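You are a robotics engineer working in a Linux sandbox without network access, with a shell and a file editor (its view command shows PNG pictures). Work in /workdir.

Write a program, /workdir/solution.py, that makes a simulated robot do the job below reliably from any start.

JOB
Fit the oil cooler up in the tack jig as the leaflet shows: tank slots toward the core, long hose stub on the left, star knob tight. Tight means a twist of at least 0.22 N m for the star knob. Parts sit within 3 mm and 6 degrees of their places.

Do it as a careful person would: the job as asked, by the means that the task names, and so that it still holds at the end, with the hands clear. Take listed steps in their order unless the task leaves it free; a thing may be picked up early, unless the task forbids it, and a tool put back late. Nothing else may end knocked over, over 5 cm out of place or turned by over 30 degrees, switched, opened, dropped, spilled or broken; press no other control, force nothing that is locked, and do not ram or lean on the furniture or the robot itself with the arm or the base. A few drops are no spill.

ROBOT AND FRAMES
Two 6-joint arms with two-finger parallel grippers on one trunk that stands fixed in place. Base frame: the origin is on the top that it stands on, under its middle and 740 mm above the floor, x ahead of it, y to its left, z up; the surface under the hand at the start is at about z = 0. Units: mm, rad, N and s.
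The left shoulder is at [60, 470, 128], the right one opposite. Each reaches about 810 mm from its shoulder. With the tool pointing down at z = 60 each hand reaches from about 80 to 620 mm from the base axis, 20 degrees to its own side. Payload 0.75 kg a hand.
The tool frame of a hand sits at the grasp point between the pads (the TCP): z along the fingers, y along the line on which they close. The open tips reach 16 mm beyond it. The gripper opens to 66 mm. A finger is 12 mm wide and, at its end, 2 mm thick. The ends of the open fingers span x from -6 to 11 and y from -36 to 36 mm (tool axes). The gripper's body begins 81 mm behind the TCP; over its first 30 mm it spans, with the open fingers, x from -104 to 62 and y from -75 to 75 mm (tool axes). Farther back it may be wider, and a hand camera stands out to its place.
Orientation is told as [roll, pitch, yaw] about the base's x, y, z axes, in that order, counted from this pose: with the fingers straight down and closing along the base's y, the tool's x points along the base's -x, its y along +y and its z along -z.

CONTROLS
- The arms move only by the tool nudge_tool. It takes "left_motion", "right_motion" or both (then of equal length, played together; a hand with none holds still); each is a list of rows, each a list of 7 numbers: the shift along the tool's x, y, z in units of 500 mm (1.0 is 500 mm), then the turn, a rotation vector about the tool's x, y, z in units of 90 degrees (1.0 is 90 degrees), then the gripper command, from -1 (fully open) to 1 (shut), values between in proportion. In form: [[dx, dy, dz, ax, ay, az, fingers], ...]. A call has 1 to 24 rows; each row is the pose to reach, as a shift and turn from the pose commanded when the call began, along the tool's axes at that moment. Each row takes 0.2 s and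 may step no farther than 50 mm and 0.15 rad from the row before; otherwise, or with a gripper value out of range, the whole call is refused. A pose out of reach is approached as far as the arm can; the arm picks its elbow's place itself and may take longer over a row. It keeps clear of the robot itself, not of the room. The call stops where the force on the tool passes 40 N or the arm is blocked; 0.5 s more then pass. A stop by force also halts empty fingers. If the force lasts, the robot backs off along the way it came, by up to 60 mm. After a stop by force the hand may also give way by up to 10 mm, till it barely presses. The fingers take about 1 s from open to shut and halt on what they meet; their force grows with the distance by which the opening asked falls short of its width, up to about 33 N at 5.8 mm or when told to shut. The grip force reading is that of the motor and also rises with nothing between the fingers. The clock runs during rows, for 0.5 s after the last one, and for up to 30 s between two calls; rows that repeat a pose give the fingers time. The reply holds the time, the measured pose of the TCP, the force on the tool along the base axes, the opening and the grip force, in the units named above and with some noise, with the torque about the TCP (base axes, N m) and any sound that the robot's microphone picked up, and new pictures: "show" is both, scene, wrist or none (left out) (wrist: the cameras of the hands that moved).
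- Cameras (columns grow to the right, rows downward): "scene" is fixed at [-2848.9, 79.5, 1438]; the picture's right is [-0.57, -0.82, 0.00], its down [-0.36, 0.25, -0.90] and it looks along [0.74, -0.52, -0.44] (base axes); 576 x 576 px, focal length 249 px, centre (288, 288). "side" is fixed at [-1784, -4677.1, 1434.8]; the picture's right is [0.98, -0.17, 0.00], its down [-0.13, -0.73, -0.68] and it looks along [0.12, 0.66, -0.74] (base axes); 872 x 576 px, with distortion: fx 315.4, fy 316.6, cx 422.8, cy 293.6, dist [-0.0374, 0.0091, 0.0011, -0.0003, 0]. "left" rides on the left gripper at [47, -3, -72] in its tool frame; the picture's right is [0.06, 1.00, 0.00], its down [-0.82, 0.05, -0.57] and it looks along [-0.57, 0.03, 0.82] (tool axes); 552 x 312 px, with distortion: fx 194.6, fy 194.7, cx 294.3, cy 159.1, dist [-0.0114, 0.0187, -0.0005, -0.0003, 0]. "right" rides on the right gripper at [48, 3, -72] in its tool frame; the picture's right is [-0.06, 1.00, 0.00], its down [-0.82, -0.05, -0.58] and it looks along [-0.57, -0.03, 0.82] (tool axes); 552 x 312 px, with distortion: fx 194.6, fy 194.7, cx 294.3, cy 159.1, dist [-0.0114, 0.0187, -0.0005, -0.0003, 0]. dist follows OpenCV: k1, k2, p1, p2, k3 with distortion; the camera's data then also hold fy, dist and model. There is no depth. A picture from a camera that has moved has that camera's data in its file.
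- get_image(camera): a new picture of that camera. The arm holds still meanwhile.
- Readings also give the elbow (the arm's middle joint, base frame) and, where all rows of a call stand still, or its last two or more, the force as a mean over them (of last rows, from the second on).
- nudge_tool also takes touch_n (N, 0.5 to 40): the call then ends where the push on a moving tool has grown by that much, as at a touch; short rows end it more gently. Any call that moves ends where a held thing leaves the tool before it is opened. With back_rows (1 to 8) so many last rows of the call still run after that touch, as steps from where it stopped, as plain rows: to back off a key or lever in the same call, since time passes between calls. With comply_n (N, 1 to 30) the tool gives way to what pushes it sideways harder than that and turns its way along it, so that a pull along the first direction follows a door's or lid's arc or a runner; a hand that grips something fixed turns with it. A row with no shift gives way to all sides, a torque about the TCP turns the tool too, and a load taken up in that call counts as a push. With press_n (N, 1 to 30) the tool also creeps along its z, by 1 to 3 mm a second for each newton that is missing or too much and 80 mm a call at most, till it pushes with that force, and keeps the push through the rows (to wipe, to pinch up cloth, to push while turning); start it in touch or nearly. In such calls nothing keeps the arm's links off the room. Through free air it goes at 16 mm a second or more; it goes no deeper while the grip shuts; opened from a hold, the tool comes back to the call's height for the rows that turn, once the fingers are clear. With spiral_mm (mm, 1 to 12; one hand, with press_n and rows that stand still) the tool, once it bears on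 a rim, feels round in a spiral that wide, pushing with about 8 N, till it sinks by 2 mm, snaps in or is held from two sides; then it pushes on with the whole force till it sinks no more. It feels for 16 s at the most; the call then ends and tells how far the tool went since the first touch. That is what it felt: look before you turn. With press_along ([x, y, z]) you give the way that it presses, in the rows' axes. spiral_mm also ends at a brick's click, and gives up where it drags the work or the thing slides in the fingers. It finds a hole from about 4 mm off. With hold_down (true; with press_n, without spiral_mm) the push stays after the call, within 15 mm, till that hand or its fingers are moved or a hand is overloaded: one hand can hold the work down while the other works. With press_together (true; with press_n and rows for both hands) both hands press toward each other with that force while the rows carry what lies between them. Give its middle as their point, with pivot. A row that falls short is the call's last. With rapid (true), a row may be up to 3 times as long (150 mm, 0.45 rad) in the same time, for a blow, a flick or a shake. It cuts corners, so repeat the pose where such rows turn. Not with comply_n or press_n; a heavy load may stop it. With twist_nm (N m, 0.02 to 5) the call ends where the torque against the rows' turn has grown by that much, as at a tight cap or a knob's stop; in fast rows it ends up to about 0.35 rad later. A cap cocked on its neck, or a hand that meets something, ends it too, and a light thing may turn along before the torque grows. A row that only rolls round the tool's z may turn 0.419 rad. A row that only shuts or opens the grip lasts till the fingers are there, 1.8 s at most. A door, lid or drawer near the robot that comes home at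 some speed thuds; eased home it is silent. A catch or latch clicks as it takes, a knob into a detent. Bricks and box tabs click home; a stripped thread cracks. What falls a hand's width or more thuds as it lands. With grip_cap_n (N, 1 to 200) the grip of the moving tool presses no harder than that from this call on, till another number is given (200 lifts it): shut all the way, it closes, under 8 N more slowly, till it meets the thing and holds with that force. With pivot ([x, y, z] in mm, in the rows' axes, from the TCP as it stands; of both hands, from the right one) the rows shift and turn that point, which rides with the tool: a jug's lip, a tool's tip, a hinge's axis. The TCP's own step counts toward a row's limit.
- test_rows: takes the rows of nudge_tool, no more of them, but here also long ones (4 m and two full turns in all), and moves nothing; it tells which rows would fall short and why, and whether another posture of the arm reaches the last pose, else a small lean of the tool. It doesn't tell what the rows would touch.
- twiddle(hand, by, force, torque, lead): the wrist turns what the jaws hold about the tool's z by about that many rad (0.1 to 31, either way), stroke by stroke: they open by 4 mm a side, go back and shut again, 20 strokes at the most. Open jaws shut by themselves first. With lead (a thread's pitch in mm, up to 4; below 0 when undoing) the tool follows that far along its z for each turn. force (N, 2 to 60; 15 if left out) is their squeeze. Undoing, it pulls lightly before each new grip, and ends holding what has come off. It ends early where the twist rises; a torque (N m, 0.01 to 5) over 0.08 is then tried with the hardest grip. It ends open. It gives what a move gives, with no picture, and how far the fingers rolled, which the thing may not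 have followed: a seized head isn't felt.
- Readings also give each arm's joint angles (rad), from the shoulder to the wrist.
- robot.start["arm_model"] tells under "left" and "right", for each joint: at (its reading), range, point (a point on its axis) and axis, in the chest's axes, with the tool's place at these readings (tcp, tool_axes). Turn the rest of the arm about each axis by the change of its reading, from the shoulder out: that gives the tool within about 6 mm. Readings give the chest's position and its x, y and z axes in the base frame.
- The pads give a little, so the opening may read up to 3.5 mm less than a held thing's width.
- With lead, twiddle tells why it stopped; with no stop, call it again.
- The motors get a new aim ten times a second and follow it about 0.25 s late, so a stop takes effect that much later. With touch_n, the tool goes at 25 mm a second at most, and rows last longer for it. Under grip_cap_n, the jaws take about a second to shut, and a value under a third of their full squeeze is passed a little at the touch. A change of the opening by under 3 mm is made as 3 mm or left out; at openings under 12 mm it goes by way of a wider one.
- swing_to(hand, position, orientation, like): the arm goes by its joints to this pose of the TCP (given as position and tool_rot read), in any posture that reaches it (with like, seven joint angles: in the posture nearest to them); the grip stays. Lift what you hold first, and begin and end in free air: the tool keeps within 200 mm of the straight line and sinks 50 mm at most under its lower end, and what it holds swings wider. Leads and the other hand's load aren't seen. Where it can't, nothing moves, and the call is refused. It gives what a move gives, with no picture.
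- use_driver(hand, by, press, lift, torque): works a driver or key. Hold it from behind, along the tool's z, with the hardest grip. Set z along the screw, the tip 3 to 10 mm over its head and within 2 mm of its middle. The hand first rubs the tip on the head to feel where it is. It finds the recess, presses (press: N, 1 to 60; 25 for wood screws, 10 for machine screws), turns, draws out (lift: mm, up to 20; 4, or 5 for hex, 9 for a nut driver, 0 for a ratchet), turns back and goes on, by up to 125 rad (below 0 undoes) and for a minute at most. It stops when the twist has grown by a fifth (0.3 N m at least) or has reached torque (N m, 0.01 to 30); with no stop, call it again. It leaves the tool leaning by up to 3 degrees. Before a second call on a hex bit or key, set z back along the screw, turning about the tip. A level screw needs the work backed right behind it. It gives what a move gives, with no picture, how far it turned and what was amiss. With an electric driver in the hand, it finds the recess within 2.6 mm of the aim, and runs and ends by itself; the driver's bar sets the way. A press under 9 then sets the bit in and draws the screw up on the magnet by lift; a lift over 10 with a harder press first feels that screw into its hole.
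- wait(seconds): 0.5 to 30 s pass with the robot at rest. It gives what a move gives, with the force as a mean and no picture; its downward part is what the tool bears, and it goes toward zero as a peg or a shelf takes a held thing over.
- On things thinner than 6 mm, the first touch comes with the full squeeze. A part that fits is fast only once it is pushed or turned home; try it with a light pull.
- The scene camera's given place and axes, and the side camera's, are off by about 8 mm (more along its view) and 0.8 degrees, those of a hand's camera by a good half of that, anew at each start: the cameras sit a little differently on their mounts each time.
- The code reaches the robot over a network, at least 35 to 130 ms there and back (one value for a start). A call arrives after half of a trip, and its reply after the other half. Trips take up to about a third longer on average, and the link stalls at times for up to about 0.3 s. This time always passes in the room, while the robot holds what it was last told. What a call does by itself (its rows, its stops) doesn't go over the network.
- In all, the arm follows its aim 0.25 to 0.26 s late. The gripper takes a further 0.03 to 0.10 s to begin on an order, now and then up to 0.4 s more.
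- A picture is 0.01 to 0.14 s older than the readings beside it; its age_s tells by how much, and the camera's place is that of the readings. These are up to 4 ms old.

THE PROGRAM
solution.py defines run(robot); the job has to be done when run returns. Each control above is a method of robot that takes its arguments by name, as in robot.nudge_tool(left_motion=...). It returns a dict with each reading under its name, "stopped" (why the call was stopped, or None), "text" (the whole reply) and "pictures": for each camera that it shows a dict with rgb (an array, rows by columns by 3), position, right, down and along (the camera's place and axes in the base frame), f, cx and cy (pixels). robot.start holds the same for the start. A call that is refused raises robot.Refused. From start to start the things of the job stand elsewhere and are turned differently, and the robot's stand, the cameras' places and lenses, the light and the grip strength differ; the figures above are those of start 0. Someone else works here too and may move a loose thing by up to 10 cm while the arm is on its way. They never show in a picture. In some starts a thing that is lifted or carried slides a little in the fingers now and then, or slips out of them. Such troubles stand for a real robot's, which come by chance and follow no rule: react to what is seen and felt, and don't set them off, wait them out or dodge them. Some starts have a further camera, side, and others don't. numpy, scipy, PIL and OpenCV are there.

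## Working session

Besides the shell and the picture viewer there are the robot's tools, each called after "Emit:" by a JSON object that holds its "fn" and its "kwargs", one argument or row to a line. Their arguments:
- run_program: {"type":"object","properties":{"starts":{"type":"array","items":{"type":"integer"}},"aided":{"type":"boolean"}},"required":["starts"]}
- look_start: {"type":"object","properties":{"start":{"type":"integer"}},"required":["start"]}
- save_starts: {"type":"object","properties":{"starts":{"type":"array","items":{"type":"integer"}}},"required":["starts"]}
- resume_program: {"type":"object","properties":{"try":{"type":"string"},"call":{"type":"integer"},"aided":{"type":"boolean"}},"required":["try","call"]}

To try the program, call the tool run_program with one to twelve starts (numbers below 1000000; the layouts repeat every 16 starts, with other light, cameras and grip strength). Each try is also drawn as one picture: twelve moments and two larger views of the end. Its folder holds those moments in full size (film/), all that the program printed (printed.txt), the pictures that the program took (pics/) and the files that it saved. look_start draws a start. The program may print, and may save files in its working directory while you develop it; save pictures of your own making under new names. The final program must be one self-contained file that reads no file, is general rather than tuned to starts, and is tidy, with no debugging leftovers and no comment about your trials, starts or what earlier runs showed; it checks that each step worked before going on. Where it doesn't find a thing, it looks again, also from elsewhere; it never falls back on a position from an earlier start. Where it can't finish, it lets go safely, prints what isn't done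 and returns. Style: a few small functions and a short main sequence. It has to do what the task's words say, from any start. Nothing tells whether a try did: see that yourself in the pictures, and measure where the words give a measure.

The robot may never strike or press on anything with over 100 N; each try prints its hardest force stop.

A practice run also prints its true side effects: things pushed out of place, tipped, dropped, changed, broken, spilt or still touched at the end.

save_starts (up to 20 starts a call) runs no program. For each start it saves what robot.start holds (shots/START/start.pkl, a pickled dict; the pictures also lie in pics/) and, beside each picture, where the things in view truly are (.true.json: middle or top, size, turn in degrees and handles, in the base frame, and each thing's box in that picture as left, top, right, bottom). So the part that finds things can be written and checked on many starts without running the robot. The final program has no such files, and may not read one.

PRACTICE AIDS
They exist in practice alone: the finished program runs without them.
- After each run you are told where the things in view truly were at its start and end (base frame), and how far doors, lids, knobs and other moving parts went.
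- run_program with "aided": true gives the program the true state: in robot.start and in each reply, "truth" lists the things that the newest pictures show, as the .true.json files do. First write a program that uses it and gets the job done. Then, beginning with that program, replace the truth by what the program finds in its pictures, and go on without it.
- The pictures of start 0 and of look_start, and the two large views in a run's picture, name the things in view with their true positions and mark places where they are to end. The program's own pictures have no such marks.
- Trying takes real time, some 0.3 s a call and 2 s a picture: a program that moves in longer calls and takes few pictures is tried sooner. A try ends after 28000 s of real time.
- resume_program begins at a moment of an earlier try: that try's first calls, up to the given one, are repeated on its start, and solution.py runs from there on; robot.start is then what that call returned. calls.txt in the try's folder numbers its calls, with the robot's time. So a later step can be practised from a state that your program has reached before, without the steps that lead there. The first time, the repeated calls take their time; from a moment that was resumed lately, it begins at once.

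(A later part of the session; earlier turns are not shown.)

```bash
cd /workdir && cat src/a_geometry.py src/c_arm.py
```

```text
"""Fits the oil cooler up in its tack jig, guided by the two hand cameras.

Every thing is a wire model that is fitted to the edges in the pictures.  The fingers and the jig calibrate
the cameras and the arms.  Poses are 4 x 4 matrices in the base frame; lengths are in mm, angles in rad.
"""
from collections import Counter, namedtuple
from contextlib import suppress
from copy import copy
from functools import cached_property, lru_cache
from itertools import pairwise, product

import cv2
import numpy as np
from numpy.linalg import inv, norm, solve
from scipy.spatial import ConvexHull
from scipy.spatial.transform import Rotation


NOTES=[] #D
def note(*a): #D
    NOTES.append(' '.join('%.2f'%x if isinstance(x,(float,np.floating)) else str(x) for x in a)) #D
def est(*a): pass #D
def dg(x): return np.r_[x[:3],np.degrees(x[3:])].round(1) #D
def shown(view,*items): NOTES.append((view,items)) #D
class Trouble(Exception):
    """A step did not work."""


# ---------------------------------------------------------------- poses

def pose(place=(0, 0, 0), axes=np.eye(3)):
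    T = np.eye(4)
    T[:3, :3], T[:3, 3] = axes, place
    return T


def shift(x=0, y=0, z=0):
    return pose((x, y, z))


def turn(axis, angle):
    """The turn about axis 0, 1 or 2."""
    i, j, T = (axis + 1) % 3, (axis + 2) % 3, np.eye(4)
    T[i, i], T[i, j], T[j, i], T[j, j] = np.cos(angle), -np.sin(angle), np.sin(angle), np.cos(angle)
    return T


def motion(x):
    """The pose for a shift and a rotation vector."""
    return pose(x[:3], cv2.Rodrigues(np.array(x[3:], float))[0])


def offset(A, B):
    """The shift and rotation vector from A to B, in A's axes."""
    D = inv(A) @ B
    return np.r_[D[:3, 3], Rotation.from_matrix(D[:3, :3]).as_rotvec()]


def motions(xs):
    Ts = np.tile(np.eye(4), (len(xs), 1, 1))
    Ts[:, :3, :3], Ts[:, :3, 3] = Rotation.from_rotvec(xs[:, 3:]).as_matrix(), xs[:, :3]
    return Ts


def apply(T, points):
    return points @ T[:3, :3].T + T[:3, 3]


def apart(A, B):
    return norm(A[:2, 3] - B[:2, 3])


def heading(T):
    return np.arctan2(T[1, 0], T[0, 0])


def level(T):
    """The pose that stands flat on the table under T."""
    return shift(*T[:2, 3]) @ turn(2, heading(T))


DOWN = turn(1, np.pi)


# ---------------------------------------------------------------- models

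class Shape:
    """Points on edges (place, direction, normal if it is a round side's outline, weight) and convex solids."""

    def __init__(self, edges=np.zeros((0, 10)), solids=()):
        self.edges, self.solids = edges, list(solids)

    def __add__(self, other):
        return Shape(np.vstack([self.edges, other.edges]), self.solids + other.solids)

    def at(self, T):
        R, e = T[:3, :3], self.edges
        return Shape(np.c_[apply(T, e[:, :3]), e[:, 3:6] @ R.T, e[:, 6:9] @ R.T, e[:, 9]],
                     [planes @ inv(T) for planes in self.solids])

    @cached_property
    def planes(self):
        return np.vstack(self.solids).astype(np.float32), np.cumsum([0] + [len(s) for s in self.solids[:-1]])

    @cached_property
    def corners(self):
        """The corners of the box round the edges, down to z = 0."""
        points = np.vstack([self.edges[:, :3], (0, 0, 0)])
        return np.array(list(product(*zip(points.min(0), points.max(0)))))

    def gap(self, points):
        """How far the nearest of the points is outside the solids, up to 100 mm."""
        planes, first = self.planes
        low, high = points.min(0), points.max(0)
        bounds = planes[:, :3].clip(0) @ low + planes[:, :3].clip(None, 0) @ high + planes[:, 3]
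        gap, points = 100.0, np.vstack([points.T, np.ones(len(points))])
        for bound, k in sorted(zip(np.maximum.reduceat(bounds, first), range(len(first)))):
            if bound < gap:
                gap = min(gap, (self.solids[k] @ points).max(0).min())
        return gap

    def covers(self, points, margin):
        """Which of the points are inside the solids or within the margin of them."""
        return np.any([(planes[:, :3] @ points.T + planes[:, 3:]).max(0) < margin for planes in self.solids], 0)

    def hides(self, eye, points):
        if not self.solids:
            return np.zeros(len(points), bool)
        planes, first = self.planes
        slope = planes[:, :3] @ (points - eye).T.astype(np.float32) + np.float32(1e-9)
        meet = -(planes @ np.float32([*eye, 1]) + np.float32(0.25))[:, None] / slope
        enter = np.maximum.reduceat(meet * (slope < 0), first)
        return (enter < np.minimum.reduceat(np.where(slope > 0, meet, np.float32(1)), first).clip(None, 1)).any(0)


def union(shapes):
    return sum(shapes, Shape())


def line(a, b, weight=1.0, normal=(0, 0, 0)):
    along = np.subtract(b, a)
    count = max(1, round(norm(along) / 2)) if weight else 0
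    places = a + np.outer(np.arange(count) + 0.5, along / max(count, 1))
    return Shape(np.c_[places, np.tile([*along / norm(along), *normal, weight], (count, 1))])


def loop(corners, weight=1.0):
    return union(line(a, b, weight) for a, b in zip(corners, np.roll(corners, -1, 0)))


def rect(x0, x1, y0, y1, z):
    return np.array([[x0, y0, z], [x1, y0, z], [x1, y1, z], [x0, y1, z]], float)


def circle(x, y, z, radius, angles=np.arange(12) * np.pi / 6):
    return np.c_[x + radius * np.cos(angles), y + radius * np.sin(angles), np.full(len(angles), z)]


def ring(x, y, z, radius, weight=1.0, start=0.0, sweep=2 * np.pi):
    count = max(2, round(max(radius / 2, 1.6) * sweep))
    angles = start + (np.arange(count) + 0.5) * sweep / count
    return Shape(np.c_[circle(x, y, z, radius, angles), circle(0, 0, 0, 1, angles + np.pi / 2),
                       np.tile([0, 0, 0, weight], (count, 1))])


def solid(*corners):
    return Shape(solids=[np.unique(ConvexHull(np.vstack(corners)).equations.round(6), axis=0)])


def prism(lower, upper, top=1.0, side=0.0, bottom=0.0):
    sides = union(line(a, b, side) for a, b in zip(lower, upper))
    return loop(upper, top) + sides + loop(lower, bottom) + solid(lower, upper)


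def box(x0, x1, y0, y1, z0, z1, *weights):
    return prism(rect(x0, x1, y0, y1, z0), rect(x0, x1, y0, y1, z1), *weights)


def rod(x, y, z0, z1, radius, weight=1.0):
    sides = union(line((x, y, z0) + radius * n, (x, y, z1) + radius * n, weight, n)
                  for n in circle(0, 0, 0, 1, np.arange(16) * np.pi / 8))
    return sides + solid(circle(x, y, z0, radius), circle(x, y, z1, radius))


def jig_shape():
    """The jig, with its origin on the table under the core's middle, y along the core and x toward the post."""
    shape = box(-45, 90, -155, 155, 0, 11.8, 1, 0, 0.3) + box(60.4, 79.8, -13.7, 13.7, 12, 98, 1, 0.5, 0.3)
    shape += rod(42, 0, 12, 121, 4, 0.4) + ring(42, 0, 122.5, 3) + rod(70, 0, 98, 110, 3) + ring(70, 0, 112.4, 1.6)
    profile = [(20.7, 12), (34.5, 12), (34.5, 38.1), (24.7, 38.1), (20.7, 32.2)]
    for a, b in product((1, -1), repeat=2):
        shape += prism(*(np.array([(a * x, b * y, z) for x, z in profile]) for y in (40.2, 63.9)), 1, 1, 1)
        shape += rod(a * 11, b * 133, 12, 22, 3, 0.5) + ring(a * 11, b * 133, 24.3, 1.6, 0.5)
    return shape


def knob_shape():
    lobe = ring(14.9, 0, 27, 4.95, 0.7, -1.4, 2.8) + ring(0, 0, 27, 15.2, 0.7, 0.36, 0.33)
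    lobe += ring(14.9, 0, 14.8, 6, 1, -1.7, 3.4) + rod(15, 0, 15.3, 25.5, 5.3, 0)
    lobes = union(lobe.at(turn(2, k * np.pi / 3)) for k in range(6))
    return lobes + ring(0, 0, 27, 4.35, 2) + rod(0, 0, 24, 27, 15.2, 0) + rod(0, 0, 0, 24, 10, 0)


def finger_shape(opening):
    """The outline of both fingers in the tool's frame."""
    shape = Shape()
    for side in (1, -1):
        def at(x, y, z):
            return x, side * (opening / 2 + y), z
        shape += line(at(8.8, 1.7, 13.7), at(17.5, 21.1, -30)) + line(at(-1.1, -0.2, 13.7), at(-18.9, 4.8, -35))
        shape += line(at(8.8, -0.2, 13.7), at(-1.1, -0.2, 13.7), 3)
    return shape


@lru_cache
def hand_points(opening):
    """Points on the outside of the hand, in the tool's frame."""
    def skin(near, far, spacing):
        rims = [np.vstack([np.linspace(a, b, int(np.ptp(far, axis=0).max() / spacing) + 2)
                           for a, b in zip(corners, np.roll(corners, -1, 0))]) for corners in (near, far)]
        return np.vstack(np.linspace(*rims, int((near[0, 2] - far[0, 2]) / spacing) + 2))
    finger = np.vstack([skin(rect(-3, 9, 0, 2.5, TIP), rect(-21, 21, 0, 25, -40), 6),
                        skin(rect(-21, 21, 0, 25, -40), rect(-26, 26, 0, 25, -81), 9)]) + (0, opening / 2, 0)
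    body = [(-32, 32, -75, 75, -81, -115), (-104, -32, -28, 28, -92, -140), (32, 62, -20, 20, -62, -110)]
    return np.vstack([finger, finger * (1, -1, 1)]
                     + [skin(rect(*b[:4], b[4]), rect(*b[:4], b[5]), 12) for b in body])


TIP, PAD = 15.0, 3.5        # the fingertips' middle along the tool's z and x
JIG = jig_shape()
LEAFLET = line((0, -210, 0), (0, 210, 0)) + solid(rect(0, 195, -212, 212, 0), rect(85, 105, -212, 212, 267))
ROBOT = rod(0, 0, 0, 600, 68, 0) + rod(60, 470, 0, 30, 105, 0) + rod(60, -470, 0, 30, 105, 0)
CLUTTER = solid(rect(-200, 900, -900, 900, 0), rect(-200, 900, -900, 900, 65))      # room for things not seen

# levels: heights of the clearest edges.  turns: how many ways round it fits.  width, grip: between the fingers,
# and the fingertips' x and z on it.  depth: how far it goes down from the first touch to its seat.
# righting: for a part that has fallen over, how far a hand turns it back toward upright in one go.
Kind = namedtuple("Kind", "name levels turns width grip depth shape righting", defaults=[0])
FOOT = Kind("foot plate", (3.7, 16), 1, 33.4, (-13, 7), 12.3,
            box(-31, 31, -20, 20, 0, 3.7) + ring(21, 11, 3.7, 3.7, 2) + ring(21, -11, 3.7, 3.7, 2)
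            + box(-27.7, 1.6, -16.7, 16.7, 3.7, 13.7, 0.3)
            + prism(rect(-27.7, 1.6, -16.7, 16.7, 13.7), rect(-26.3, 0.2, -15.3, 15.3, 16.1)))
CORE = Kind("core", (86,), 2, 40, (0, 72), 26, box(-79.7, 79.7, -19.9, 19.9, 0, 86, 1, 0.3, 0.3))
TANK = Kind("tank", (76,), 1, 40, (0, 58), 12,
            box(-18, 18, -19.9, 19.9, 0, 76, 1, 0.3, 0.4)
            + union(loop(rect(-15.2, 15.2, -17.2, 17.2, z)) for z in (0, 76)))
LID = Kind("lid", (12,), 2, 40, (0, 8), 6,
           box(-18.1, 18.1, -19.8, 19.8, 6, 12, 1, 0, 0.2) + ring(0, 0, 12, 9.75) + box(-15, 15, -17, 17, 0, 6, 0))
STUB = Kind("long hose stub", (44,), 12, 18.8, (0, 28), 8,
            ring(0, 0, 44, 6.15) + ring(0, 0, 44, 9.05) + rod(0, 0, 11, 43, 9.6, 0.3)
            + ring(0, 0, 10.2, 13.15) + rod(0, 0, 8, 10.2, 13, 0) + rod(0, 0, 0, 8, 9.4, 0))
BOSS = Kind("short boss", (24,), 12, 26, (0, 12), 8,
            ring(0, 0, 24, 6.1) + ring(0, 0, 24, 12.1) + rod(0, 0, 8, 23.5, 13, 0.2)
            + ring(0, 0, 8, 13, 0.2) + rod(0, 0, 0, 8, 9.4, 0))
STRAP = Kind("strap", (10,), 1, 26, (0, 2.5), 24.5,
             box(-47, 47, -13, 13, 0, 10, 1, 0.3, 0.5) + ring(9, 0, 10, 4.75, 2) + ring(37, 0, 10, 3.75, 2))
KNOB = Kind("star knob", (27,), 6, 38, (PAD, 13), 7, knob_shape())
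STACKED = LID, STUB, BOSS       # these sit in another part, which can shift and rock


def fallen(kind, shape, angle, spin, righting, width, grip):
    """The kind as it rests after a fall: spun about its axis, then tipped toward x; the angles are in degrees."""
    rest = turn(1, np.radians(angle)) @ turn(2, np.radians(spin)) @ shift(z=-kind.levels[-1] / 2)
    heights = apply(rest, shape.edges[:, :3])[:, 2]
    return Kind(kind.name, (np.ptp(heights),), kind.turns if angle == 180 else 1, width, grip, 0,
                shape.at(shift(z=-heights.min()) @ rest), np.radians(righting))


def fallen_kinds():
    """The ways in which the parts may rest after a fall, with the edges that show then."""
    foot = FOOT.shape + loop(rect(-31, 31, -20, 20, 0)) + ring(21, 11, 0, 3.7, 2) + ring(21, -11, 0, 3.7, 2)
    lid = box(-18.1, 18.1, -19.8, 19.8, 6, 12, 0.3, 0, 1) + ring(0, 0, 6, 9.75, 0.5)
    lid += union(loop(rect(-x, x, -x - 1.7, x + 1.7, 0), 2) for x in (12.1, 13.7))
    spigot = ring(0, 0, 0, 6.1) + ring(0, 0, 0, 8.3) + rod(0, 0, 2, 8, 9.4) + ring(0, 0, 8, 13)
    stub, boss = STUB.shape + spigot + rod(0, 0, 11, 43, 9.6, 0.7), BOSS.shape + spigot + rod(0, 0, 8, 23.5, 13, 0.8)
    knob = KNOB.shape + ring(0, 0, 0, 9.7) + ring(0, 0, 0, 4.2) + rod(0, 0, 0, 15, 10)
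    knob += union(rod(x, y, 16, 26, 5.8, 0.5) for x, y, _ in circle(0, 0, 0, 15)[::2])
    return [fallen(FOOT, foot, 180, 0, 118, 40, (14, 6)), fallen(LID, lid, 180, 0, 106, 40, (6, 1.5)),
            fallen(TANK, TANK.shape, 90, 0, 90, 40, (14, 15)), fallen(TANK, TANK.shape, 90, 90, 90, 36, (14, 17)),
            fallen(STUB, stub, 96, 0, 96, 19, (5, 6)), fallen(STUB, stub, 180, 0, 100, 19, (-2, 7)),
            fallen(BOSS, boss, 59, 0, 59, 26, (2, 8)), fallen(BOSS, boss, 90, 0, 90, 26, (1, 7)),
            fallen(BOSS, boss, 180, 0, 100, 26, (0, 4)), fallen(KNOB, knob, 59, 90, 59, 41, (3, 12)),
            fallen(KNOB, knob, 90, 90, 90, 41, (3, 12)), fallen(KNOB, knob, 180, 90, 100, 41, (-2, 2))]


FALLEN = fallen_kinds()


# ---------------------------------------------------------------- the arms

UPPER_ARM, ELBOW_LEAD, FOREARM, HAND = 305.94, np.arctan(0.2), 300.0, 199.7
JOINT_MIN = np.array([-2.7, -1.8, 0.38, -1.7, 0.1, -3.03])
JOINT_MAX = np.array([2.7, 1.21, 3.09, 1.7, 2.19, 3.03])
SLACK = np.array([2, 11, 7, 4, 6, 3]) / 1000        # how far friction holds each joint back
SAG = np.array([0, 17, 8, 0, 0, 0]) / 1000          # how far weight draws it on
FULL_OPENING = 66.0


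def forward(shoulder, q):
    return (pose(shoulder) @ turn(2, q[0]) @ turn(1, q[1]) @ shift(60, 0, 300) @ turn(1, q[2] - np.pi / 2)
            @ shift(FOREARM) @ turn(0, q[3]) @ turn(1, q[4]) @ turn(0, q[5]) @ shift(HAND) @ turn(1, np.pi / 2))


def inverse(shoulder, T):
    wrist = T[:3, 3] - HAND * T[:3, 2] - shoulder
    span = min(norm(wrist), UPPER_ARM + FOREARM - 0.01)
    lead = np.arccos((UPPER_ARM ** 2 + span ** 2 - FOREARM ** 2) / (2 * UPPER_ARM * span))
    bend = np.arccos((span ** 2 - UPPER_ARM ** 2 - FOREARM ** 2) / (2 * UPPER_ARM * FOREARM))
    q = np.arctan2(wrist[1], wrist[0]), np.arctan2(norm(wrist[:2]), wrist[2]) - lead - ELBOW_LEAD, bend + ELBOW_LEAD
    M = (turn(2, q[0]) @ turn(1, q[1] + q[2] - np.pi / 2)).T[:3, :3] @ T[:3, :3] @ turn(1, -np.pi / 2)[:3, :3]
    return np.r_[q, np.arctan2(M[1, 0], -M[2, 0]), np.arccos(M[0, 0].clip(-1, 1)), np.arctan2(M[0, 1], M[0, 2])]


def camera_pose(picture):
    axes = np.c_[picture["right"], picture["down"], picture["along"]]
    return pose(picture["position"], Rotation.from_matrix(axes).as_matrix())


class Arm:
    """One arm.  Its poses are true ones: the readings with the calibrated joint errors added."""

    def __init__(self, robot, side):
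        self.robot, self.side = robot, side
        self.sign = 1 if side == "left" else -1
        self.shoulder = np.array([60.0, 470 * self.sign, 128])
        self.errors, self.trim, self.grip, self.cornered = np.zeros(6), -SAG, FULL_OPENING, False
        self.aim, self.wanted, self.load, self.tried = self.read(robot.start), None, None, []
        self.mount = self.given_mount = inv(self.aim) @ camera_pose(robot.start["pictures"][side])

    def read(self, reply):
        axes = Rotation.from_euler("xyz", reply[self.side + "_tool_rot"]).as_matrix()
        reading = pose(reply[self.side + "_position"], axes) @ DOWN
        self.joints, self.opening = inverse(self.shoulder, reading), reply[self.side + "_grip_width"]
        self.twist, self.elbow = reply[self.side + "_wrist_torque"][2], reply[self.side + "_joint angles"][3]
        return reading

    def true(self, joints):
        return forward(self.shoulder, joints + self.errors)

    @property
    def tool(self):
        return self.true(self.joints)

    @property
    def cargo(self):
        return self.load.shape.at(self.tool) if self.load else Shape()

    def above(self, T):
        return self.tool[2, 3] - T[2, 3]

    def solve(self, T):
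        return inverse(self.shoulder, T) - self.errors

    def reaches(self, T, margin=0.1):
        q = self.solve(T)
        return (q > JOINT_MIN + margin).all() and (q < JOINT_MAX - margin).all()

    def look(self):
        """Takes a picture.  After settle, it also learns how far the joints have fallen short."""
        picture = self.robot.get_image(camera=self.side)["pictures"][self.side]
        self.joints = (self.joints + inverse(self.shoulder, camera_pose(picture) @ inv(self.given_mount))) / 2
        if self.wanted is not None:
            short, self.wanted = (self.wanted - self.joints).clip(-0.03, 0.03), None
            self.trim = self.trim + short - 0.4 * short.clip(-0.003, 0.003)
        return View(self, picture)

    def nudge(self, poses, **options):
        """Commands these poses, one row each.  Returns why the arm stopped short, or None."""
        fingers = 1 - 2 * self.grip / FULL_OPENING
        rows = np.array([[*offset(self.aim, T) / np.repeat([500, np.pi / 2], 3), fingers] for T in poses])
        reply = self.robot.nudge_tool(**{self.side + "_motion": rows.round(9).tolist()}, **options)
        reading = self.read(reply)
        self.aim, self.wanted = reading if reply["stopped"] else poses[-1], None
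        self.cornered = "meet the robot's body" in reply["text"]
        if "out of reach" in reply["text"]:
            self.aim = forward(self.shoulder, self.joints + self.trim)
            raise Trouble("the %s arm does not reach far enough" % self.side)
        if self.load and not self.holds(self.load.kind):
            lost, self.load = self.load, None
            raise Trouble("the %s has left the hand" % lost.kind.name)
        return reply["stopped"]

    def play(self, path, pace=1.0, **options):
        """Commands these joint angles one after the other.  Returns why the arm stopped short, or None."""
        poses, last = [], inverse(self.shoulder, self.aim)
        for q in np.clip(path, JOINT_MIN, JOINT_MAX):
            course = [forward(self.shoulder, between) for between in np.linspace(last, q, 9)]
            steps = np.array([offset(a, b) for a, b in pairwise(course)]) / np.repeat([45, 0.14], 3)
            count = int(8 * norm(steps.reshape(-1, 3), axis=1).max() / pace) + 1
            poses += [forward(self.shoulder, between) for between in np.linspace(last, q, count + 1)[1:]]
            last = q
        for first in range(0, len(poses), 24):
            stopped = self.nudge(poses[first:first + 24], **options)
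            if stopped:
                return stopped
        return None

    def go(self, path):
        if self.play(path):
            raise Trouble("the %s arm met something on its way" % self.side)

    def swing(self, q):
        """Commands these joint angles outright, whatever the command and the posture were, if there is a way."""
        T = forward(self.shoulder, q)
        angles = Rotation.from_matrix((T @ DOWN)[:3, :3]).as_euler("xyz")
        with suppress(self.robot.Refused):
            reply = self.robot.swing_to(hand=self.side, position=T[:3, 3].tolist(), orientation=angles.tolist(),
                                        like=np.insert(q, 2, 0).tolist())
            reading = self.read(reply)
            self.aim = reading if reply["stopped"] else T

    def relax(self):
        """Commands the hand to where it is, so that it neither presses nor creeps on."""
        self.go([self.joints + self.trim])

        self.relax()
        self.grip = min(opening, FULL_OPENING)
        self.nudge([self.aim] * 5)

    def holds(self, kind):
        return -7 < self.opening - kind.width < 4

    def lead(self, T):
        """How far each joint's command has to be ahead while the tool sinks at T."""
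        return SLACK * np.where(self.solve(T) - self.solve(shift(z=2) @ T) > -2e-4, 1, -1)

    def settle(self, T, way=()):
        """Comes down on T slowly, with every joint's slack taken up the same way."""
        q, lead = self.solve(T) + self.trim, self.lead(T)
        back = self.solve(shift(z=4) @ T) + self.trim - 0.003 * np.sign(lead)
        if not self.reaches(T, 0):
            raise Trouble("the %s arm does not reach far enough" % self.side)
        self.go([*way, *[back - 1.5 * lead] * 3, *np.linspace(back, q, 4) + lead, q + lead])
        self.wanted = self.solve(T)

    def sink(self, T, depth, step):
        """Goes straight down from T, step mm at a time, as long as the hand follows."""
        lead, done = self.trim + self.lead(T), 0
        for reach in np.linspace(0, depth, int(np.ceil(depth / step / 5)) + 1)[1:]:
            path = [self.solve(shift(z=-z) @ T) + lead for z in (*np.linspace(done, reach, 6)[1:], reach)]
            if self.play(path) or self.above(T) > 11 - reach:
                break
            done = reach

    def feel_in(self):
        """Presses lightly and feels round in a spiral till the load sinks into its seat."""
        self.relax()
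        self.nudge([self.aim] * 2, press_n=6, spiral_mm=4, press_along=(-self.tool[2, :3]).tolist())
        self.swing(self.joints + self.trim)

    def rise(self, *heights):
        """Goes straight up through these heights above where the hand is."""
        start = self.tool
        self.go([self.solve(self.raised(start, start[2, 3] + z)) + self.trim for z in heights])

    def back_off(self):
        """Moves the hand a little away from the arm's own foot, and shuns the grip that led it there."""
        away, self.tried = (self.tool[:3, 3] - self.shoulder) * (1, 1, 0), self.tried + self.tried[-1:] * 2
        self.go([self.solve(shift(*20 * away / norm(away)) @ self.tool) + self.trim] * 2)

    def raised(self, T, z):
        """T at height z, drawn in toward the shoulder if it would be out of reach."""
        T = shift(z=z - T[2, 3]) @ T
        wrist = T[:3, 3] - HAND * T[:3, 2] - self.shoulder
        return shift(*wrist[:2] * min(0, np.sqrt(594 ** 2 - wrist[2] ** 2) / norm(wrist[:2]) - 1)) @ T

    def climb(self, T, z, detour):
        """The joint angles from T up to height z and then, with a detour, out to where it is clear of the trunk."""
        rise = max(z - T[2, 3], 0)
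        poses = [self.raised(T, T[2, 3] + h) for h in np.linspace(0, rise, int(rise / 30) + 2)]
        poses.append(self.raised(shift(detour * max(220 - T[0, 3], 0)) @ T, T[2, 3] + rise))
        return np.unwrap([self.solve(P) for P in poses], axis=0).clip(JOINT_MIN, JOINT_MAX)

    def route(self, goal, obstacles):
        """The commands for the lowest way up, across and down to the goal that keeps the hand and its load clear."""
        start, points, obstacles = self.tool, hand_points(max(self.grip, round(self.opening))), obstacles + CLUTTER
        if self.load:
            shape = self.load.kind.shape
            points = np.vstack([points, apply(self.load.pose, np.vstack([shape.edges[:, :3], shape.corners]))])
        for margin, z, detour in product((12, 1), np.arange(95, 330, 15), (False, True)):
            up, down = self.climb(start, z, detour), self.climb(goal, z, detour)[::-1]
            corners = [*up[-2:], *down[:2]]
            across = np.vstack([np.linspace(a, b, int(abs(a - b).max() / 0.05) + 2) for a, b in pairwise(corners)])
            if all(obstacles.gap(apply(shift(z=-15) @ self.true(q), points)) > margin for q in across):
                self.last_route=(margin,z,detour) #D
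                return np.vstack([up[1:], down[:-1]]) + self.trim
        raise Trouble("there is no free way for the %s arm" % self.side)
```

```bash
cd /workdir && cat src/b_vision.py src/d_bench.py
```

```text
# ---------------------------------------------------------------- fitting models to pictures

Fit = namedtuple("Fit", "pose quality seen information")


class View:
    """A picture of a hand's camera, with the arm's joint readings and the part that the fingers leave free."""

    def __init__(self, arm, picture):
        self.arm, self.joints, self.opening = arm, arm.joints, arm.opening
        self.image = picture["rgb"] * np.float32(100 / max(np.median(picture["rgb"][:120]), 40))
        self.focal = np.array([picture["f"], picture["fy"]])
        self.centre = np.array([picture["cx"], picture["cy"]]) - 0.5
        self.distortion = picture["dist"]
        self.update()

    def update(self):
        """Takes the camera's pose and the fingers' place in the picture from the arm's calibration."""
        self.camera = self.arm.true(self.joints) @ self.arm.mount
        self.free = np.ones(self.image.shape[:2], np.uint8)
        outline = np.array([(-1.1, -0.2, 13.7), (8.8, -0.2, 13.7), (8.8, 1.7, 13.7), (18.5, 23, -35), (22, 22, -43)])
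        for side in (1, -1):
            corners = np.vstack([(-23, 6, -46), outline]) + (0, self.opening / 2, 0)
            uv = self.project(apply(inv(self.arm.mount), corners * (1, side, 1)))
            uv = np.vstack([uv, uv[-1] + (side * 500, 0), (uv[-1, 0] + side * 500, 999), uv[0] + 5 * (uv[0] - uv[1])])
            cv2.fillPoly(self.free, [uv.round().astype(np.int32)], 0)
        self.free = cv2.erode(self.free, np.ones((7, 7), np.uint8))

    def project(self, points):
        """Pixels of points that are given in the camera's frame."""
        x, y = (points[..., k] / np.maximum(points[..., 2], 1) for k in (0, 1))
        k1, k2, p1, p2 = self.distortion[:4]
        r = np.minimum(x * x + y * y, 6)
        scale = 1 + k1 * r + k2 * r * r + 2 * p1 * y + 2 * p2 * x
        return np.stack([x * scale + p2 * r, y * scale + p1 * r], -1) * self.focal + self.centre

    def pixels(self, points):
        return self.project(apply(inv(self.camera), points))

    def sample(self, uv, image=None):
        uv = uv.astype(np.float32)
        return cv2.remap(self.image if image is None else image, uv[..., 0], uv[..., 1],
                         cv2.INTER_CUBIC if image is None else cv2.INTER_NEAREST)

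    def cells(self, uv):
        """The rows and columns nearest to these pixels."""
        return tuple(uv[..., k].clip(0, self.free.shape[1 - k] - 1).round().astype(int) for k in (1, 0))

    def shows(self, uv, before_fingers=False):
        inside = ((uv > 4) & (uv < np.subtract(self.free.shape[::-1], 5))).all(-1)
        return inside & ((self.free[self.cells(uv)] > 0) | before_fingers)

    @cached_property
    def edge_maps(self):
        """For eight directions, how clearly each pixel lies near an edge with that normal."""
        strength, angle = edge_field(cv2.GaussianBlur(self.image, (0, 0), 0.7))
        energies = (strength * np.maximum(2 * np.cos(angle - k * np.pi / 4) - 1, 0) for k in range(8))
        return np.array([cv2.GaussianBlur(e / (e + 36), (0, 0), 1.4) for e in energies])

    def visible(self, shape, T, others):
        """The shape's visible edge points, with their pixels, their normals in the picture and their weights."""
        to_camera, eye = inv(self.camera) @ T, (inv(T) @ self.camera)[:3, 3]
        edges, sight = shape.edges, shape.edges[:, :3] - eye
        edges = edges[abs((edges[:, 6:9] * sight).sum(1)) < 0.195 * norm(sight, axis=1)]
        inside = apply(to_camera, edges[:, :3])
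        between = abs(apply(self.arm.mount, inside)[:, 1]) < self.opening / 2 + 1.5
        edges = edges[self.shows(self.project(inside), between) & (inside[:, 2] > 15)]
        edges = edges[~shape.hides(eye, edges[:, :3]) & ~others.hides(self.camera[:3, 3], apply(T, edges[:, :3]))]
        uv = self.project(apply(to_camera, edges[:, :3]))
        along = self.project(apply(to_camera, edges[:, :3] + edges[:, 3:6])) - uv
        length = norm(along, axis=1) + 1e-9
        return edges[:, :3], uv, along[:, ::-1] * (1, -1) / length[:, None], edges[:, 9] * np.minimum(length, 1)

    def match(self, shape, T, others, reach):
        """For each visible point: how its pixel follows the pose, how far off the edge is, and two weights."""
        points, uv, normal, weight = self.visible(shape, T, others)
        if not len(points):
            return np.zeros((0, 9))
        steps = np.arange(-reach - 1, reach + 1.1, 0.5)
        across = uv[:, None] + steps[:, None] * normal[:, None]
        profile = sum(self.sample(across + k * normal[:, None, ::-1] * (1, -1)) for k in (-1, 0, 1)) / 3
        slope, steps = norm(profile[:, 2:] - profile[:, :-2], axis=2), steps[2:-2]
        a, b, c = slope[:, :-2], slope[:, 1:-1], slope[:, 2:]
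        peaks = b * (b >= a) * (b > c)
        best = np.arange(len(b)), (peaks * np.exp(-(steps / reach) ** 2)).argmax(1)
        error = steps[best[1]] + 0.25 * (a - c)[best] / np.minimum((a - 2 * b + c)[best], -1e-6)
        to_camera = inv(self.camera) @ T
        inside = apply(to_camera, points)
        pull = normal * self.focal / inside[:, 2:]
        pull = np.c_[pull, -(pull * inside[:, :2]).sum(1) / inside[:, 2]] @ to_camera[:3, :3]
        clear = peaks[best] ** 2 / (peaks[best] ** 2 + 100)
        return np.c_[pull, np.cross(points, pull), error * (clear > 0), weight * clear, weight]

    def score(self, shape, T, others, changes):
        """How well the shape's edges meet the picture's after each of the changes of its pose."""
        points, _, normal, weight = self.visible(shape, T, others)
        every = slice(None, None, len(points) // 250 + 1)
        direction = (np.arctan2(normal[every, 1], normal[every, 0]) * 8 / np.pi).round().astype(int) % 8
        moved = (inv(self.camera) @ T @ changes).astype(np.float32)
        inside = points[every].astype(np.float32) @ moved[:, :3, :3].transpose(0, 2, 1) + moved[:, None, :3, 3]
        return self.edge_maps[(direction, *self.cells(self.project(inside)))] @ weight[every]


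def edge_field(image):
    """The energy of the colour gradient and twice its direction."""
    gx, gy = cv2.Sobel(image, -1, 1, 0) / 8, cv2.Sobel(image, -1, 0, 1) / 8
    return cv2.cartToPolar((gx * gx - gy * gy).sum(2), 2 * (gx * gy).sum(2))


def refine(views, shape, T, expected, spread, others=Shape(), reaches=(4, 3, 2, 2)):
    """Moves the shape from T onto the edges; spread tells how far it may be from the expected pose."""
    prior = np.diag(np.array(spread, float) ** -2)
    for reach in reaches:
        rows = np.vstack([view.match(shape, T, others, reach) for view in views])
        slopes, error, step = rows[:, :6], rows[:, 6], np.zeros(6)
        for _ in range(4):
            weight = rows[:, 7] / (1 + ((error - slopes @ step) / (0.3 * reach)) ** 2) ** 2
            information = slopes.T @ (slopes * weight[:, None])
            step = solve(information + prior, slopes.T @ (weight * error) - prior @ offset(expected, T))
        T = T @ motion(step)
    return Fit(T, weight.sum() / (rows[:, 8].sum() + 3), rows[:, 8].sum(), information)


def merit(fit):
    return fit.quality ** 2 * fit.seen


def locate(views, shape, expected, spread, others=Shape()):
    """The best fit of the shape, searched for coarsely and then finely within the spread round the expected pose."""
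    def score(changes):
        return sum(view.score(shape, expected, others, motions(changes.reshape(-1, 6))) for view in views)

    draws = np.random.default_rng(0).normal(size=(3000, 6)) * spread
    fine = draws[np.argsort(-score(draws))[:20], None] + 0.15 * draws[:100]
    scores = score(fine).reshape(20, 100)
    best = fine[range(20), scores.argmax(1)][np.argsort(-scores.max(1))[:3]]
    fits = [refine(views, shape, T, expected, spread, others) for T in (expected, *expected @ motions(best))]
    return max(fits, key=merit)


def sight(view, shape, spread, others=Shape()):
    """The camera's true pose, from a shape whose place in the base frame is known."""
    fit = locate([view], shape.at(inv(view.camera)), view.camera, spread, others)
    return fit._replace(pose=view.camera @ inv(fit.pose) @ view.camera)


# ---------------------------------------------------------------- searching the table

CELL = 2.0
TABLE = np.stack(np.mgrid[-30:680:CELL, -500:600:CELL, 0:1], -1)[:, :, 0]


def from_above(view, z):
    """The picture as laid on the level plane at height z, and how well it shows each cell."""
    points = (TABLE + (0, 0, z)).astype(np.float32)
    uv, rays = view.pixels(points), points - view.camera[:3, 3].astype(np.float32)
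    steepness = -rays[..., 2] / norm(rays, axis=2)
    return view.sample(uv), (view.shows(uv) * (steepness - 0.5).clip(0, 0.3)).astype(np.float32)


def edge_plan(views, z):
    """The edges on which the views agree at height z, as two maps: cosine and sine of twice their direction."""
    total, count = 0, 0.1
    for view in views:
        image, weight = from_above(view, z)
        energy, angle = edge_field(image)
        strength = weight * energy / (energy + 25)
        total, count = total + np.dstack([strength * np.cos(angle), strength * np.sin(angle)]), count + weight
    return cv2.GaussianBlur(total / count[..., None], (0, 0), 0.7)


def cover(views, known):
    """For each cell that no known thing takes up, how far the views agree that its colour is not the table's."""
    total, count = 0, 0.1
    for view in views:
        image, weight = from_above(view, 10)
        warmth = (image[..., 0] - image[..., 2]) / (image[..., 0] + image[..., 2] + 10)
        usual = np.median(warmth[weight > 0])
        total, count = total + weight * (3 * abs(warmth - usual) / max(usual, 0.1) - 0.6).clip(0, 1), count + weight
    covered = total / count
    covered[covered > 0.5] *= ~known.covers(TABLE[covered > 0.5] + (0, 0, 8), 6)
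    return covered


def patches(cells):
    """The places of the patches that these cells form, leaving out the tiny ones."""
    _, _, sizes, middles = cv2.connectedComponentsWithStats(cells.astype(np.uint8))
    return [shift(*TABLE[round(i), round(j)]) for (j, i), size in zip(middles[1:], sizes[1:, -1]) if size > 40]


def candidates(plans, shape, yaws, count):
    """The poses on the table, with their scores, at which the shape's level edges fit the edge plans best."""
    level = abs(shape.edges[:, 5]) < 0.1
    layers = [Shape(shape.edges[level & (abs(shape.edges[:, 2] - z) < 1.2)]) for z in plans]
    half, scores = int(norm(shape.edges[:, :2], axis=1).max() / CELL) + 1, []
    for yaw in yaws:
        score = 0
        for layer, plan in zip(layers, plans.values()):
            edges, kernel = layer.at(turn(2, yaw)).edges, np.zeros((2 * half + 1, 2 * half + 1, 2), np.float32)
            angle, cells = 2 * np.arctan2(-edges[:, 4], edges[:, 3]), (edges[:, :2] / CELL + half).round().astype(int)
            np.add.at(kernel, tuple(cells.T), np.c_[np.cos(angle), np.sin(angle)] * edges[:, 9:])
            score += sum(cv2.filter2D(plan[..., k], -1, kernel[..., k]) for k in (0, 1))
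        scores.append(score / np.float32(union(layers).edges[:, 9].sum()))
    best, which = np.max(scores, 0), np.argmax(scores, 0)
    peaks = np.argwhere(best == cv2.dilate(best, np.ones((15, 15))))
    peaks = peaks[np.argsort(-best[tuple(peaks.T)])[:count]]
    return [(best[i, j], shift(*TABLE[i, j]) @ turn(2, yaws[which[i, j]])) for i, j in peaks]


# ---------------------------------------------------------------- what stands on the bench

PITCH, THREAD = 1.25, 7.5       # the stud's pitch, and how far the knob has to go down on it

# The leaflet's steps: each part with its seat's place and turn on the jig.  The knob's is at the thread's start.
STEPS = [(FOOT, 0, 112, 12, 90), (FOOT, 0, -112, 12, -90), (CORE, 0, 0, 12, 90),
         (TANK, 0, 99, 16, 90), (TANK, 0, -99, 16, -90), (LID, 0, 99, 86, 90), (LID, 0, -99, 86, -90),
         (STUB, 0, 99, 90, 90), (BOSS, 0, -99, 90, -90), (STRAP, 33, 0, 98, 0), (KNOB, 42, 0, 108 + THREAD, 90)]

# The places from which each hand looks at the table, as outlook takes them.  It rests at the last one.
SURVEY = [(200, -76, 280, 20, 10), (330, -72, 280, 20, -40), (480, -64, 230, 0, 0), (450, -45, 270, 0, -10),
          (400, -36, 270, 10, -30), (420, -25, 270, 10, 10), (350, -30, 270, 20, 40), (330, -12, 280, 20, -30),
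          (180, -12, 280, 20, 0)]

# How far a pose may be from the one that is expected.
FLAT = 3, 3, 0.01, 1e-4, 1e-4, 0.1
LYING = 5, 5, 1.5, 0.06, 0.06, 0.25
LEANING = 5, 5, 2.5, 0.12, 0.12, 0.25       # a flat part may lean on the edge of something
IN_HAND = 2.5, 0.25, 2.5, 0.004, 0.05, 0.004
SLID = 7, 0.6, 7, 0.04, 0.15, 0.004
IN_SEAT = 1.5, 1.5, 1.5, 0.02, 0.02, 0.02
CAMERA = 2, 2, 2, 0.006, 0.006, 0.006


def outlook(arm, radius, bearing, z, tilt, yaw):
    """A tool pose round the arm's shoulder; the angles are in degrees."""
    return (shift(*arm.shoulder[:2], z) @ turn(2, arm.sign * np.radians(bearing)) @ shift(radius)
            @ turn(2, arm.sign * np.radians(yaw)) @ turn(1, np.radians(tilt)) @ DOWN)


def jig_guesses(views, yaws):
    return [T for _, T in candidates({12: cv2.GaussianBlur(edge_plan(views, 12), (0, 0), 2)}, JIG, yaws, 3)]


def part_guesses(views, kind):
    """Where a part of this kind may stand upright: a score, the kind and a pose."""
    plans = {z: edge_plan(views, z) for z in kind.levels}
    step = 4 / norm(kind.shape.edges[:, :2], axis=1).max() if kind.turns < 12 else 1
    found = candidates(plans, kind.shape, np.arange(0, 2 * np.pi / kind.turns, step), 6)
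    return [(score, kind, T) for score, T in found if score > 0.36]


def close_guesses(views, kind, place):
    """How a part of this kind may rest at the place that the views show: a score, the kind as it rests, and a pose."""
    spread = LEANING if kind.levels[-1] < 20 else LYING
    for form in [kind] + [form for form in FALLEN if form.name == kind.name]:
        yaws = np.radians(np.arange(0, 360 // form.turns, 45))
        T = max((locate(views, form.shape, place @ turn(2, yaw), spread) for yaw in yaws), key=merit).pose
        fits = [refine([view], form.shape, T, T, CAMERA, reaches=(3, 2, 2)) for view in views]
        note('   close',form.name,round(np.degrees(form.righting)),round(sum(map(merit,fits))),np.array([f.quality for f in fits]),T[:3,3],'lean %.0f'%np.degrees(np.arccos(T[2,2]))) #D
        if np.mean([fit.quality for fit in fits]) > 0.2:
            yield sum(map(merit, fits)), form, level(T) if T[2, 2] > 0.993 else T


def root_information(fit, floor):
    """The matrix that weighs a pose's difference from a fit, which is trusted no better than floor."""
    covariance = inv(fit.information / 4 + np.diag(np.repeat([1e-4, 10.0], 3))) + np.diag(np.repeat(floor, 3) ** 2)
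    return np.linalg.cholesky(inv(covariance)).T


class Part:
    """A part with its pose.  While it is held, that is in the tool's frame, and grip is the tool's intended pose on it.

    A tank is not sure until it has been seen on which side its slots are.
    """

    def __init__(self, kind, T):
        self.kind, self.pose, self.grip, self.sure = kind, T, None, kind is not TANK

    @property
    def shape(self):
        return self.kind.shape.at(self.pose)

    @property
    def on_jig(self):
        return apply(self.pose, self.kind.shape.corners)[:, 2].min() > 8

    def matches(self, other):
        return self.kind is other.kind and apart(self.pose, other.pose) < 6


class Bench:
    def __init__(self, robot):
        self.arms = [Arm(robot, "left"), Arm(robot, "right")]
        self.jig, self.leaflet, self.loose, self.fitted = None, Shape(), [], []
        self.sightings, self.mounts, self.bare, self.last_taken, self.setbacks = [], {}, None, np.eye(4), 0

    def survey(self, arm, variation):
        """Pictures of the arm's side of the table; each variation takes them from other places."""
        views, change, arm.grip = [], np.multiply((-25, 4, 0, 0, 20), np.sin(2.2 * variation)), FULL_OPENING
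        for place in [*SURVEY[:-1] + change, SURVEY[-1]]:
            arm.go([arm.solve(outlook(arm, *place)) + arm.trim] * 3)
            views.append(arm.look())
        return views

    def find_mount(self, arm, views):
        """Where the camera sits on the hand, from the fingers in the mean of the pictures."""
        mean = copy(views[0])
        mean.image, mean.camera = np.mean([view.image for view in views], 0), arm.given_mount
        mean.free = np.ones_like(mean.free)
        for spread in ((4, 4, 9), (2, 2, 4)):
            fit = sight(mean, finger_shape(mean.opening), [*spread, 0.005, 0.005, 0.005])
            mean.camera = fit.pose
        note('mount',arm.side,fit.quality,offset(arm.given_mount,fit.pose)) #D
        arm.mount, self.mounts[arm] = fit.pose, (fit.pose, root_information(fit, (0.15, 0.001)))
        for view in views:
            view.update()

    def find_jig(self, views):
        """The jig's pose as one arm's views have it, with each view's true camera pose for that jig."""
        best = None
        for T in jig_guesses(views, np.radians(np.arange(0, 360, 4))):
            near = sorted(views, key=lambda view: -view.visible(JIG, T, Shape())[3].sum())[:4]
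            fits = [sight(view, JIG.at(T), np.repeat([8, 0.025], 3)) for view in near]
            worth = sum(map(merit, fits))
            note('  jig?',T[:2,3],round(worth),np.array([f.quality for f in fits])) #D
            if best is None or worth > best[0]:
                best = worth, T, zip(near, fits)
        self.jig = best[1]
        for view, fit in best[2]:
            self.note_sighting(view, fit)

    def note_sighting(self, view, fit):
        if fit.quality > 0.38 and fit.seen > 80:
            camera = inv(self.jig) @ fit.pose
            self.sightings.append((view.arm, view.joints, camera, root_information(fit, (0.7, 0.002))))

    def calibrate(self):
        """Finds the joints' errors, the cameras' mounts and the jig's place that explain all sightings of the jig."""
        def misfit(x):
            self.jig, priors = shift(*x[:2]) @ turn(2, x[2]), []
            for arm, values in zip(self.arms, x[3:].reshape(2, 12)):
                mount, root = self.mounts[arm]
                arm.errors, arm.mount = values[:6], mount @ motion(values[6:])
                priors += [values[:6] / 0.04, root @ values[6:]]
            return np.array(priors + [root @ offset(self.jig @ camera, arm.true(joints) @ arm.mount)
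                                      for arm, joints, camera, root in self.sightings])

        x = np.r_[self.jig[:2, 3], heading(self.jig),
                  np.ravel([[arm.errors, offset(self.mounts[arm][0], arm.mount)] for arm in self.arms])]
        for tolerance in (50, 10, 4, 4):
            error = misfit(x)
            weight = np.repeat(1 / np.hypot(1, norm(error, axis=1) / tolerance), 6)
            slopes = np.array([(misfit(x + step) - error).ravel() / 1e-5 for step in 1e-5 * np.eye(len(x))]).T
            x = x - np.linalg.lstsq(slopes * weight[:, None], error.ravel() * weight, rcond=None)[0]
        r=misfit(x) #D
        misfit(x)
        note('cal',self.jig[:2,3],np.degrees(x[2]).round(2),norm(r,axis=1).round(1),[(a.errors*1000).round() for a in self.arms],*[offset(self.mounts[a][0], a.mount)*[1,1,1,1e3,1e3,1e3] for a in self.arms]) #D

    def get_bearings(self, views):
        """Calibrates the arms and finds the jig and the leaflet."""
        self.sightings = []
        for arm in self.arms:
            own = [view for view in views if view.arm is arm]
            self.find_mount(arm, own)
            self.find_jig(own)
        self.calibrate()
        self.sightings = []
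        for view in views:
            view.update()
            self.note_sighting(view, sight(view, JIG.at(self.jig), np.repeat([2, 0.005], 3)))
        if any(sum(sighting[0] is arm for sighting in self.sightings) < 3 for arm in self.arms):
            self.jig = None
            raise Trouble("the jig is not found")
        self.calibrate()
        for view in views:
            view.update()
        self.find_leaflet(views)

    def follow_jig(self, views):
        """Finds the jig anew, in case it has been pushed along with what is fitted in it."""
        work, yaws = self.work().at(inv(self.jig)), heading(self.jig) + np.radians(np.arange(-32, 33, 4))
        guesses = self.jig, jig_guesses(views, yaws)[0]
        fits = [refine(views, work, T, T, FLAT, reaches=(6, 4, 3, 2, 2)) for T in guesses]
        jig = max(fits, key=lambda fit: fit.quality).pose
        note('follow',[f.quality for f in fits],dg(offset(self.jig,jig))) #D
        for part in self.fitted:
            part.pose = jig @ inv(self.jig) @ part.pose
        self.jig = jig

    @property
    def missing(self):
        return [step[0] for step in STEPS[len(self.fitted):]]

    def seat(self, step=None):
        """The seat for this step, or for the next one.

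        A stacked part mostly follows the one below it, and a lid keeps a little away from the core's edge.
        """
        step = len(self.fitted) if step is None else step
        kind, x, y, z, yaw = STEPS[step]
        seat = self.jig @ shift(x, y, z) @ turn(2, np.radians(yaw))
        if kind in STACKED:
            below = self.fitted[step - 2]
            seat[:2, 3] += 0.6 * (below.pose @ shift(z=below.kind.levels[-1]) - seat)[:2, 3]
        return seat @ shift(0.6 * (kind is LID))

    def work(self, *but):
        """The jig with all that is fitted in it."""
        jig = Shape() if self.jig is None else JIG.at(self.jig)
        return jig + union(part.shape for part in self.fitted if part not in but)

    def things(self, *but):
        return self.work(*but) + self.leaflet + ROBOT + union(part.shape for part in self.loose if part not in but)

    def find_leaflet(self, views):
        for score, T in candidates({0: edge_plan(views, 0)}, LEAFLET, np.radians(np.arange(-40, 41, 2)), 1):
            if score > 0.6 and apart(T, self.jig) > 200:
                self.leaflet = LEAFLET.at(T)

    def unfound(self, *doubtful):
        """The kinds of which more parts are missing than are known to lie about."""
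        known = Counter(part.kind.name for part in self.loose if part not in doubtful)
        return [kind for kind, count in Counter(self.missing).items() if count > known[kind.name]]

    def adopt(self, guesses):
        """Takes the best of the guesses for the parts that are not found yet, one for each place."""
        for score, kind, T in sorted(guesses, key=lambda guess: -guess[0]):
            middle = apply(T, kind.shape.edges[:, :3] * (0.3, 0.3, 0.5))
            if any(kind.name == other.name for other in self.unfound()) and self.things().gap(middle) > 0:
                self.loose.append(Part(kind, T))
                note('found',kind.name,round(np.degrees(kind.righting)),score,T[:2,3],true_pose(T)) #D

    def find_parts(self, views):
        """Finds the missing parts that stand on the table.  A part that lies on the jig is kept as known."""
        self.loose = [part for part in self.loose if part.on_jig]
        self.adopt([guess for kind in self.unfound() for guess in part_guesses(views, kind)])
        for part in self.loose:
            if not part.on_jig:
                part.pose = refine(views, part.kind.shape, part.pose, part.pose, FLAT).pose
```

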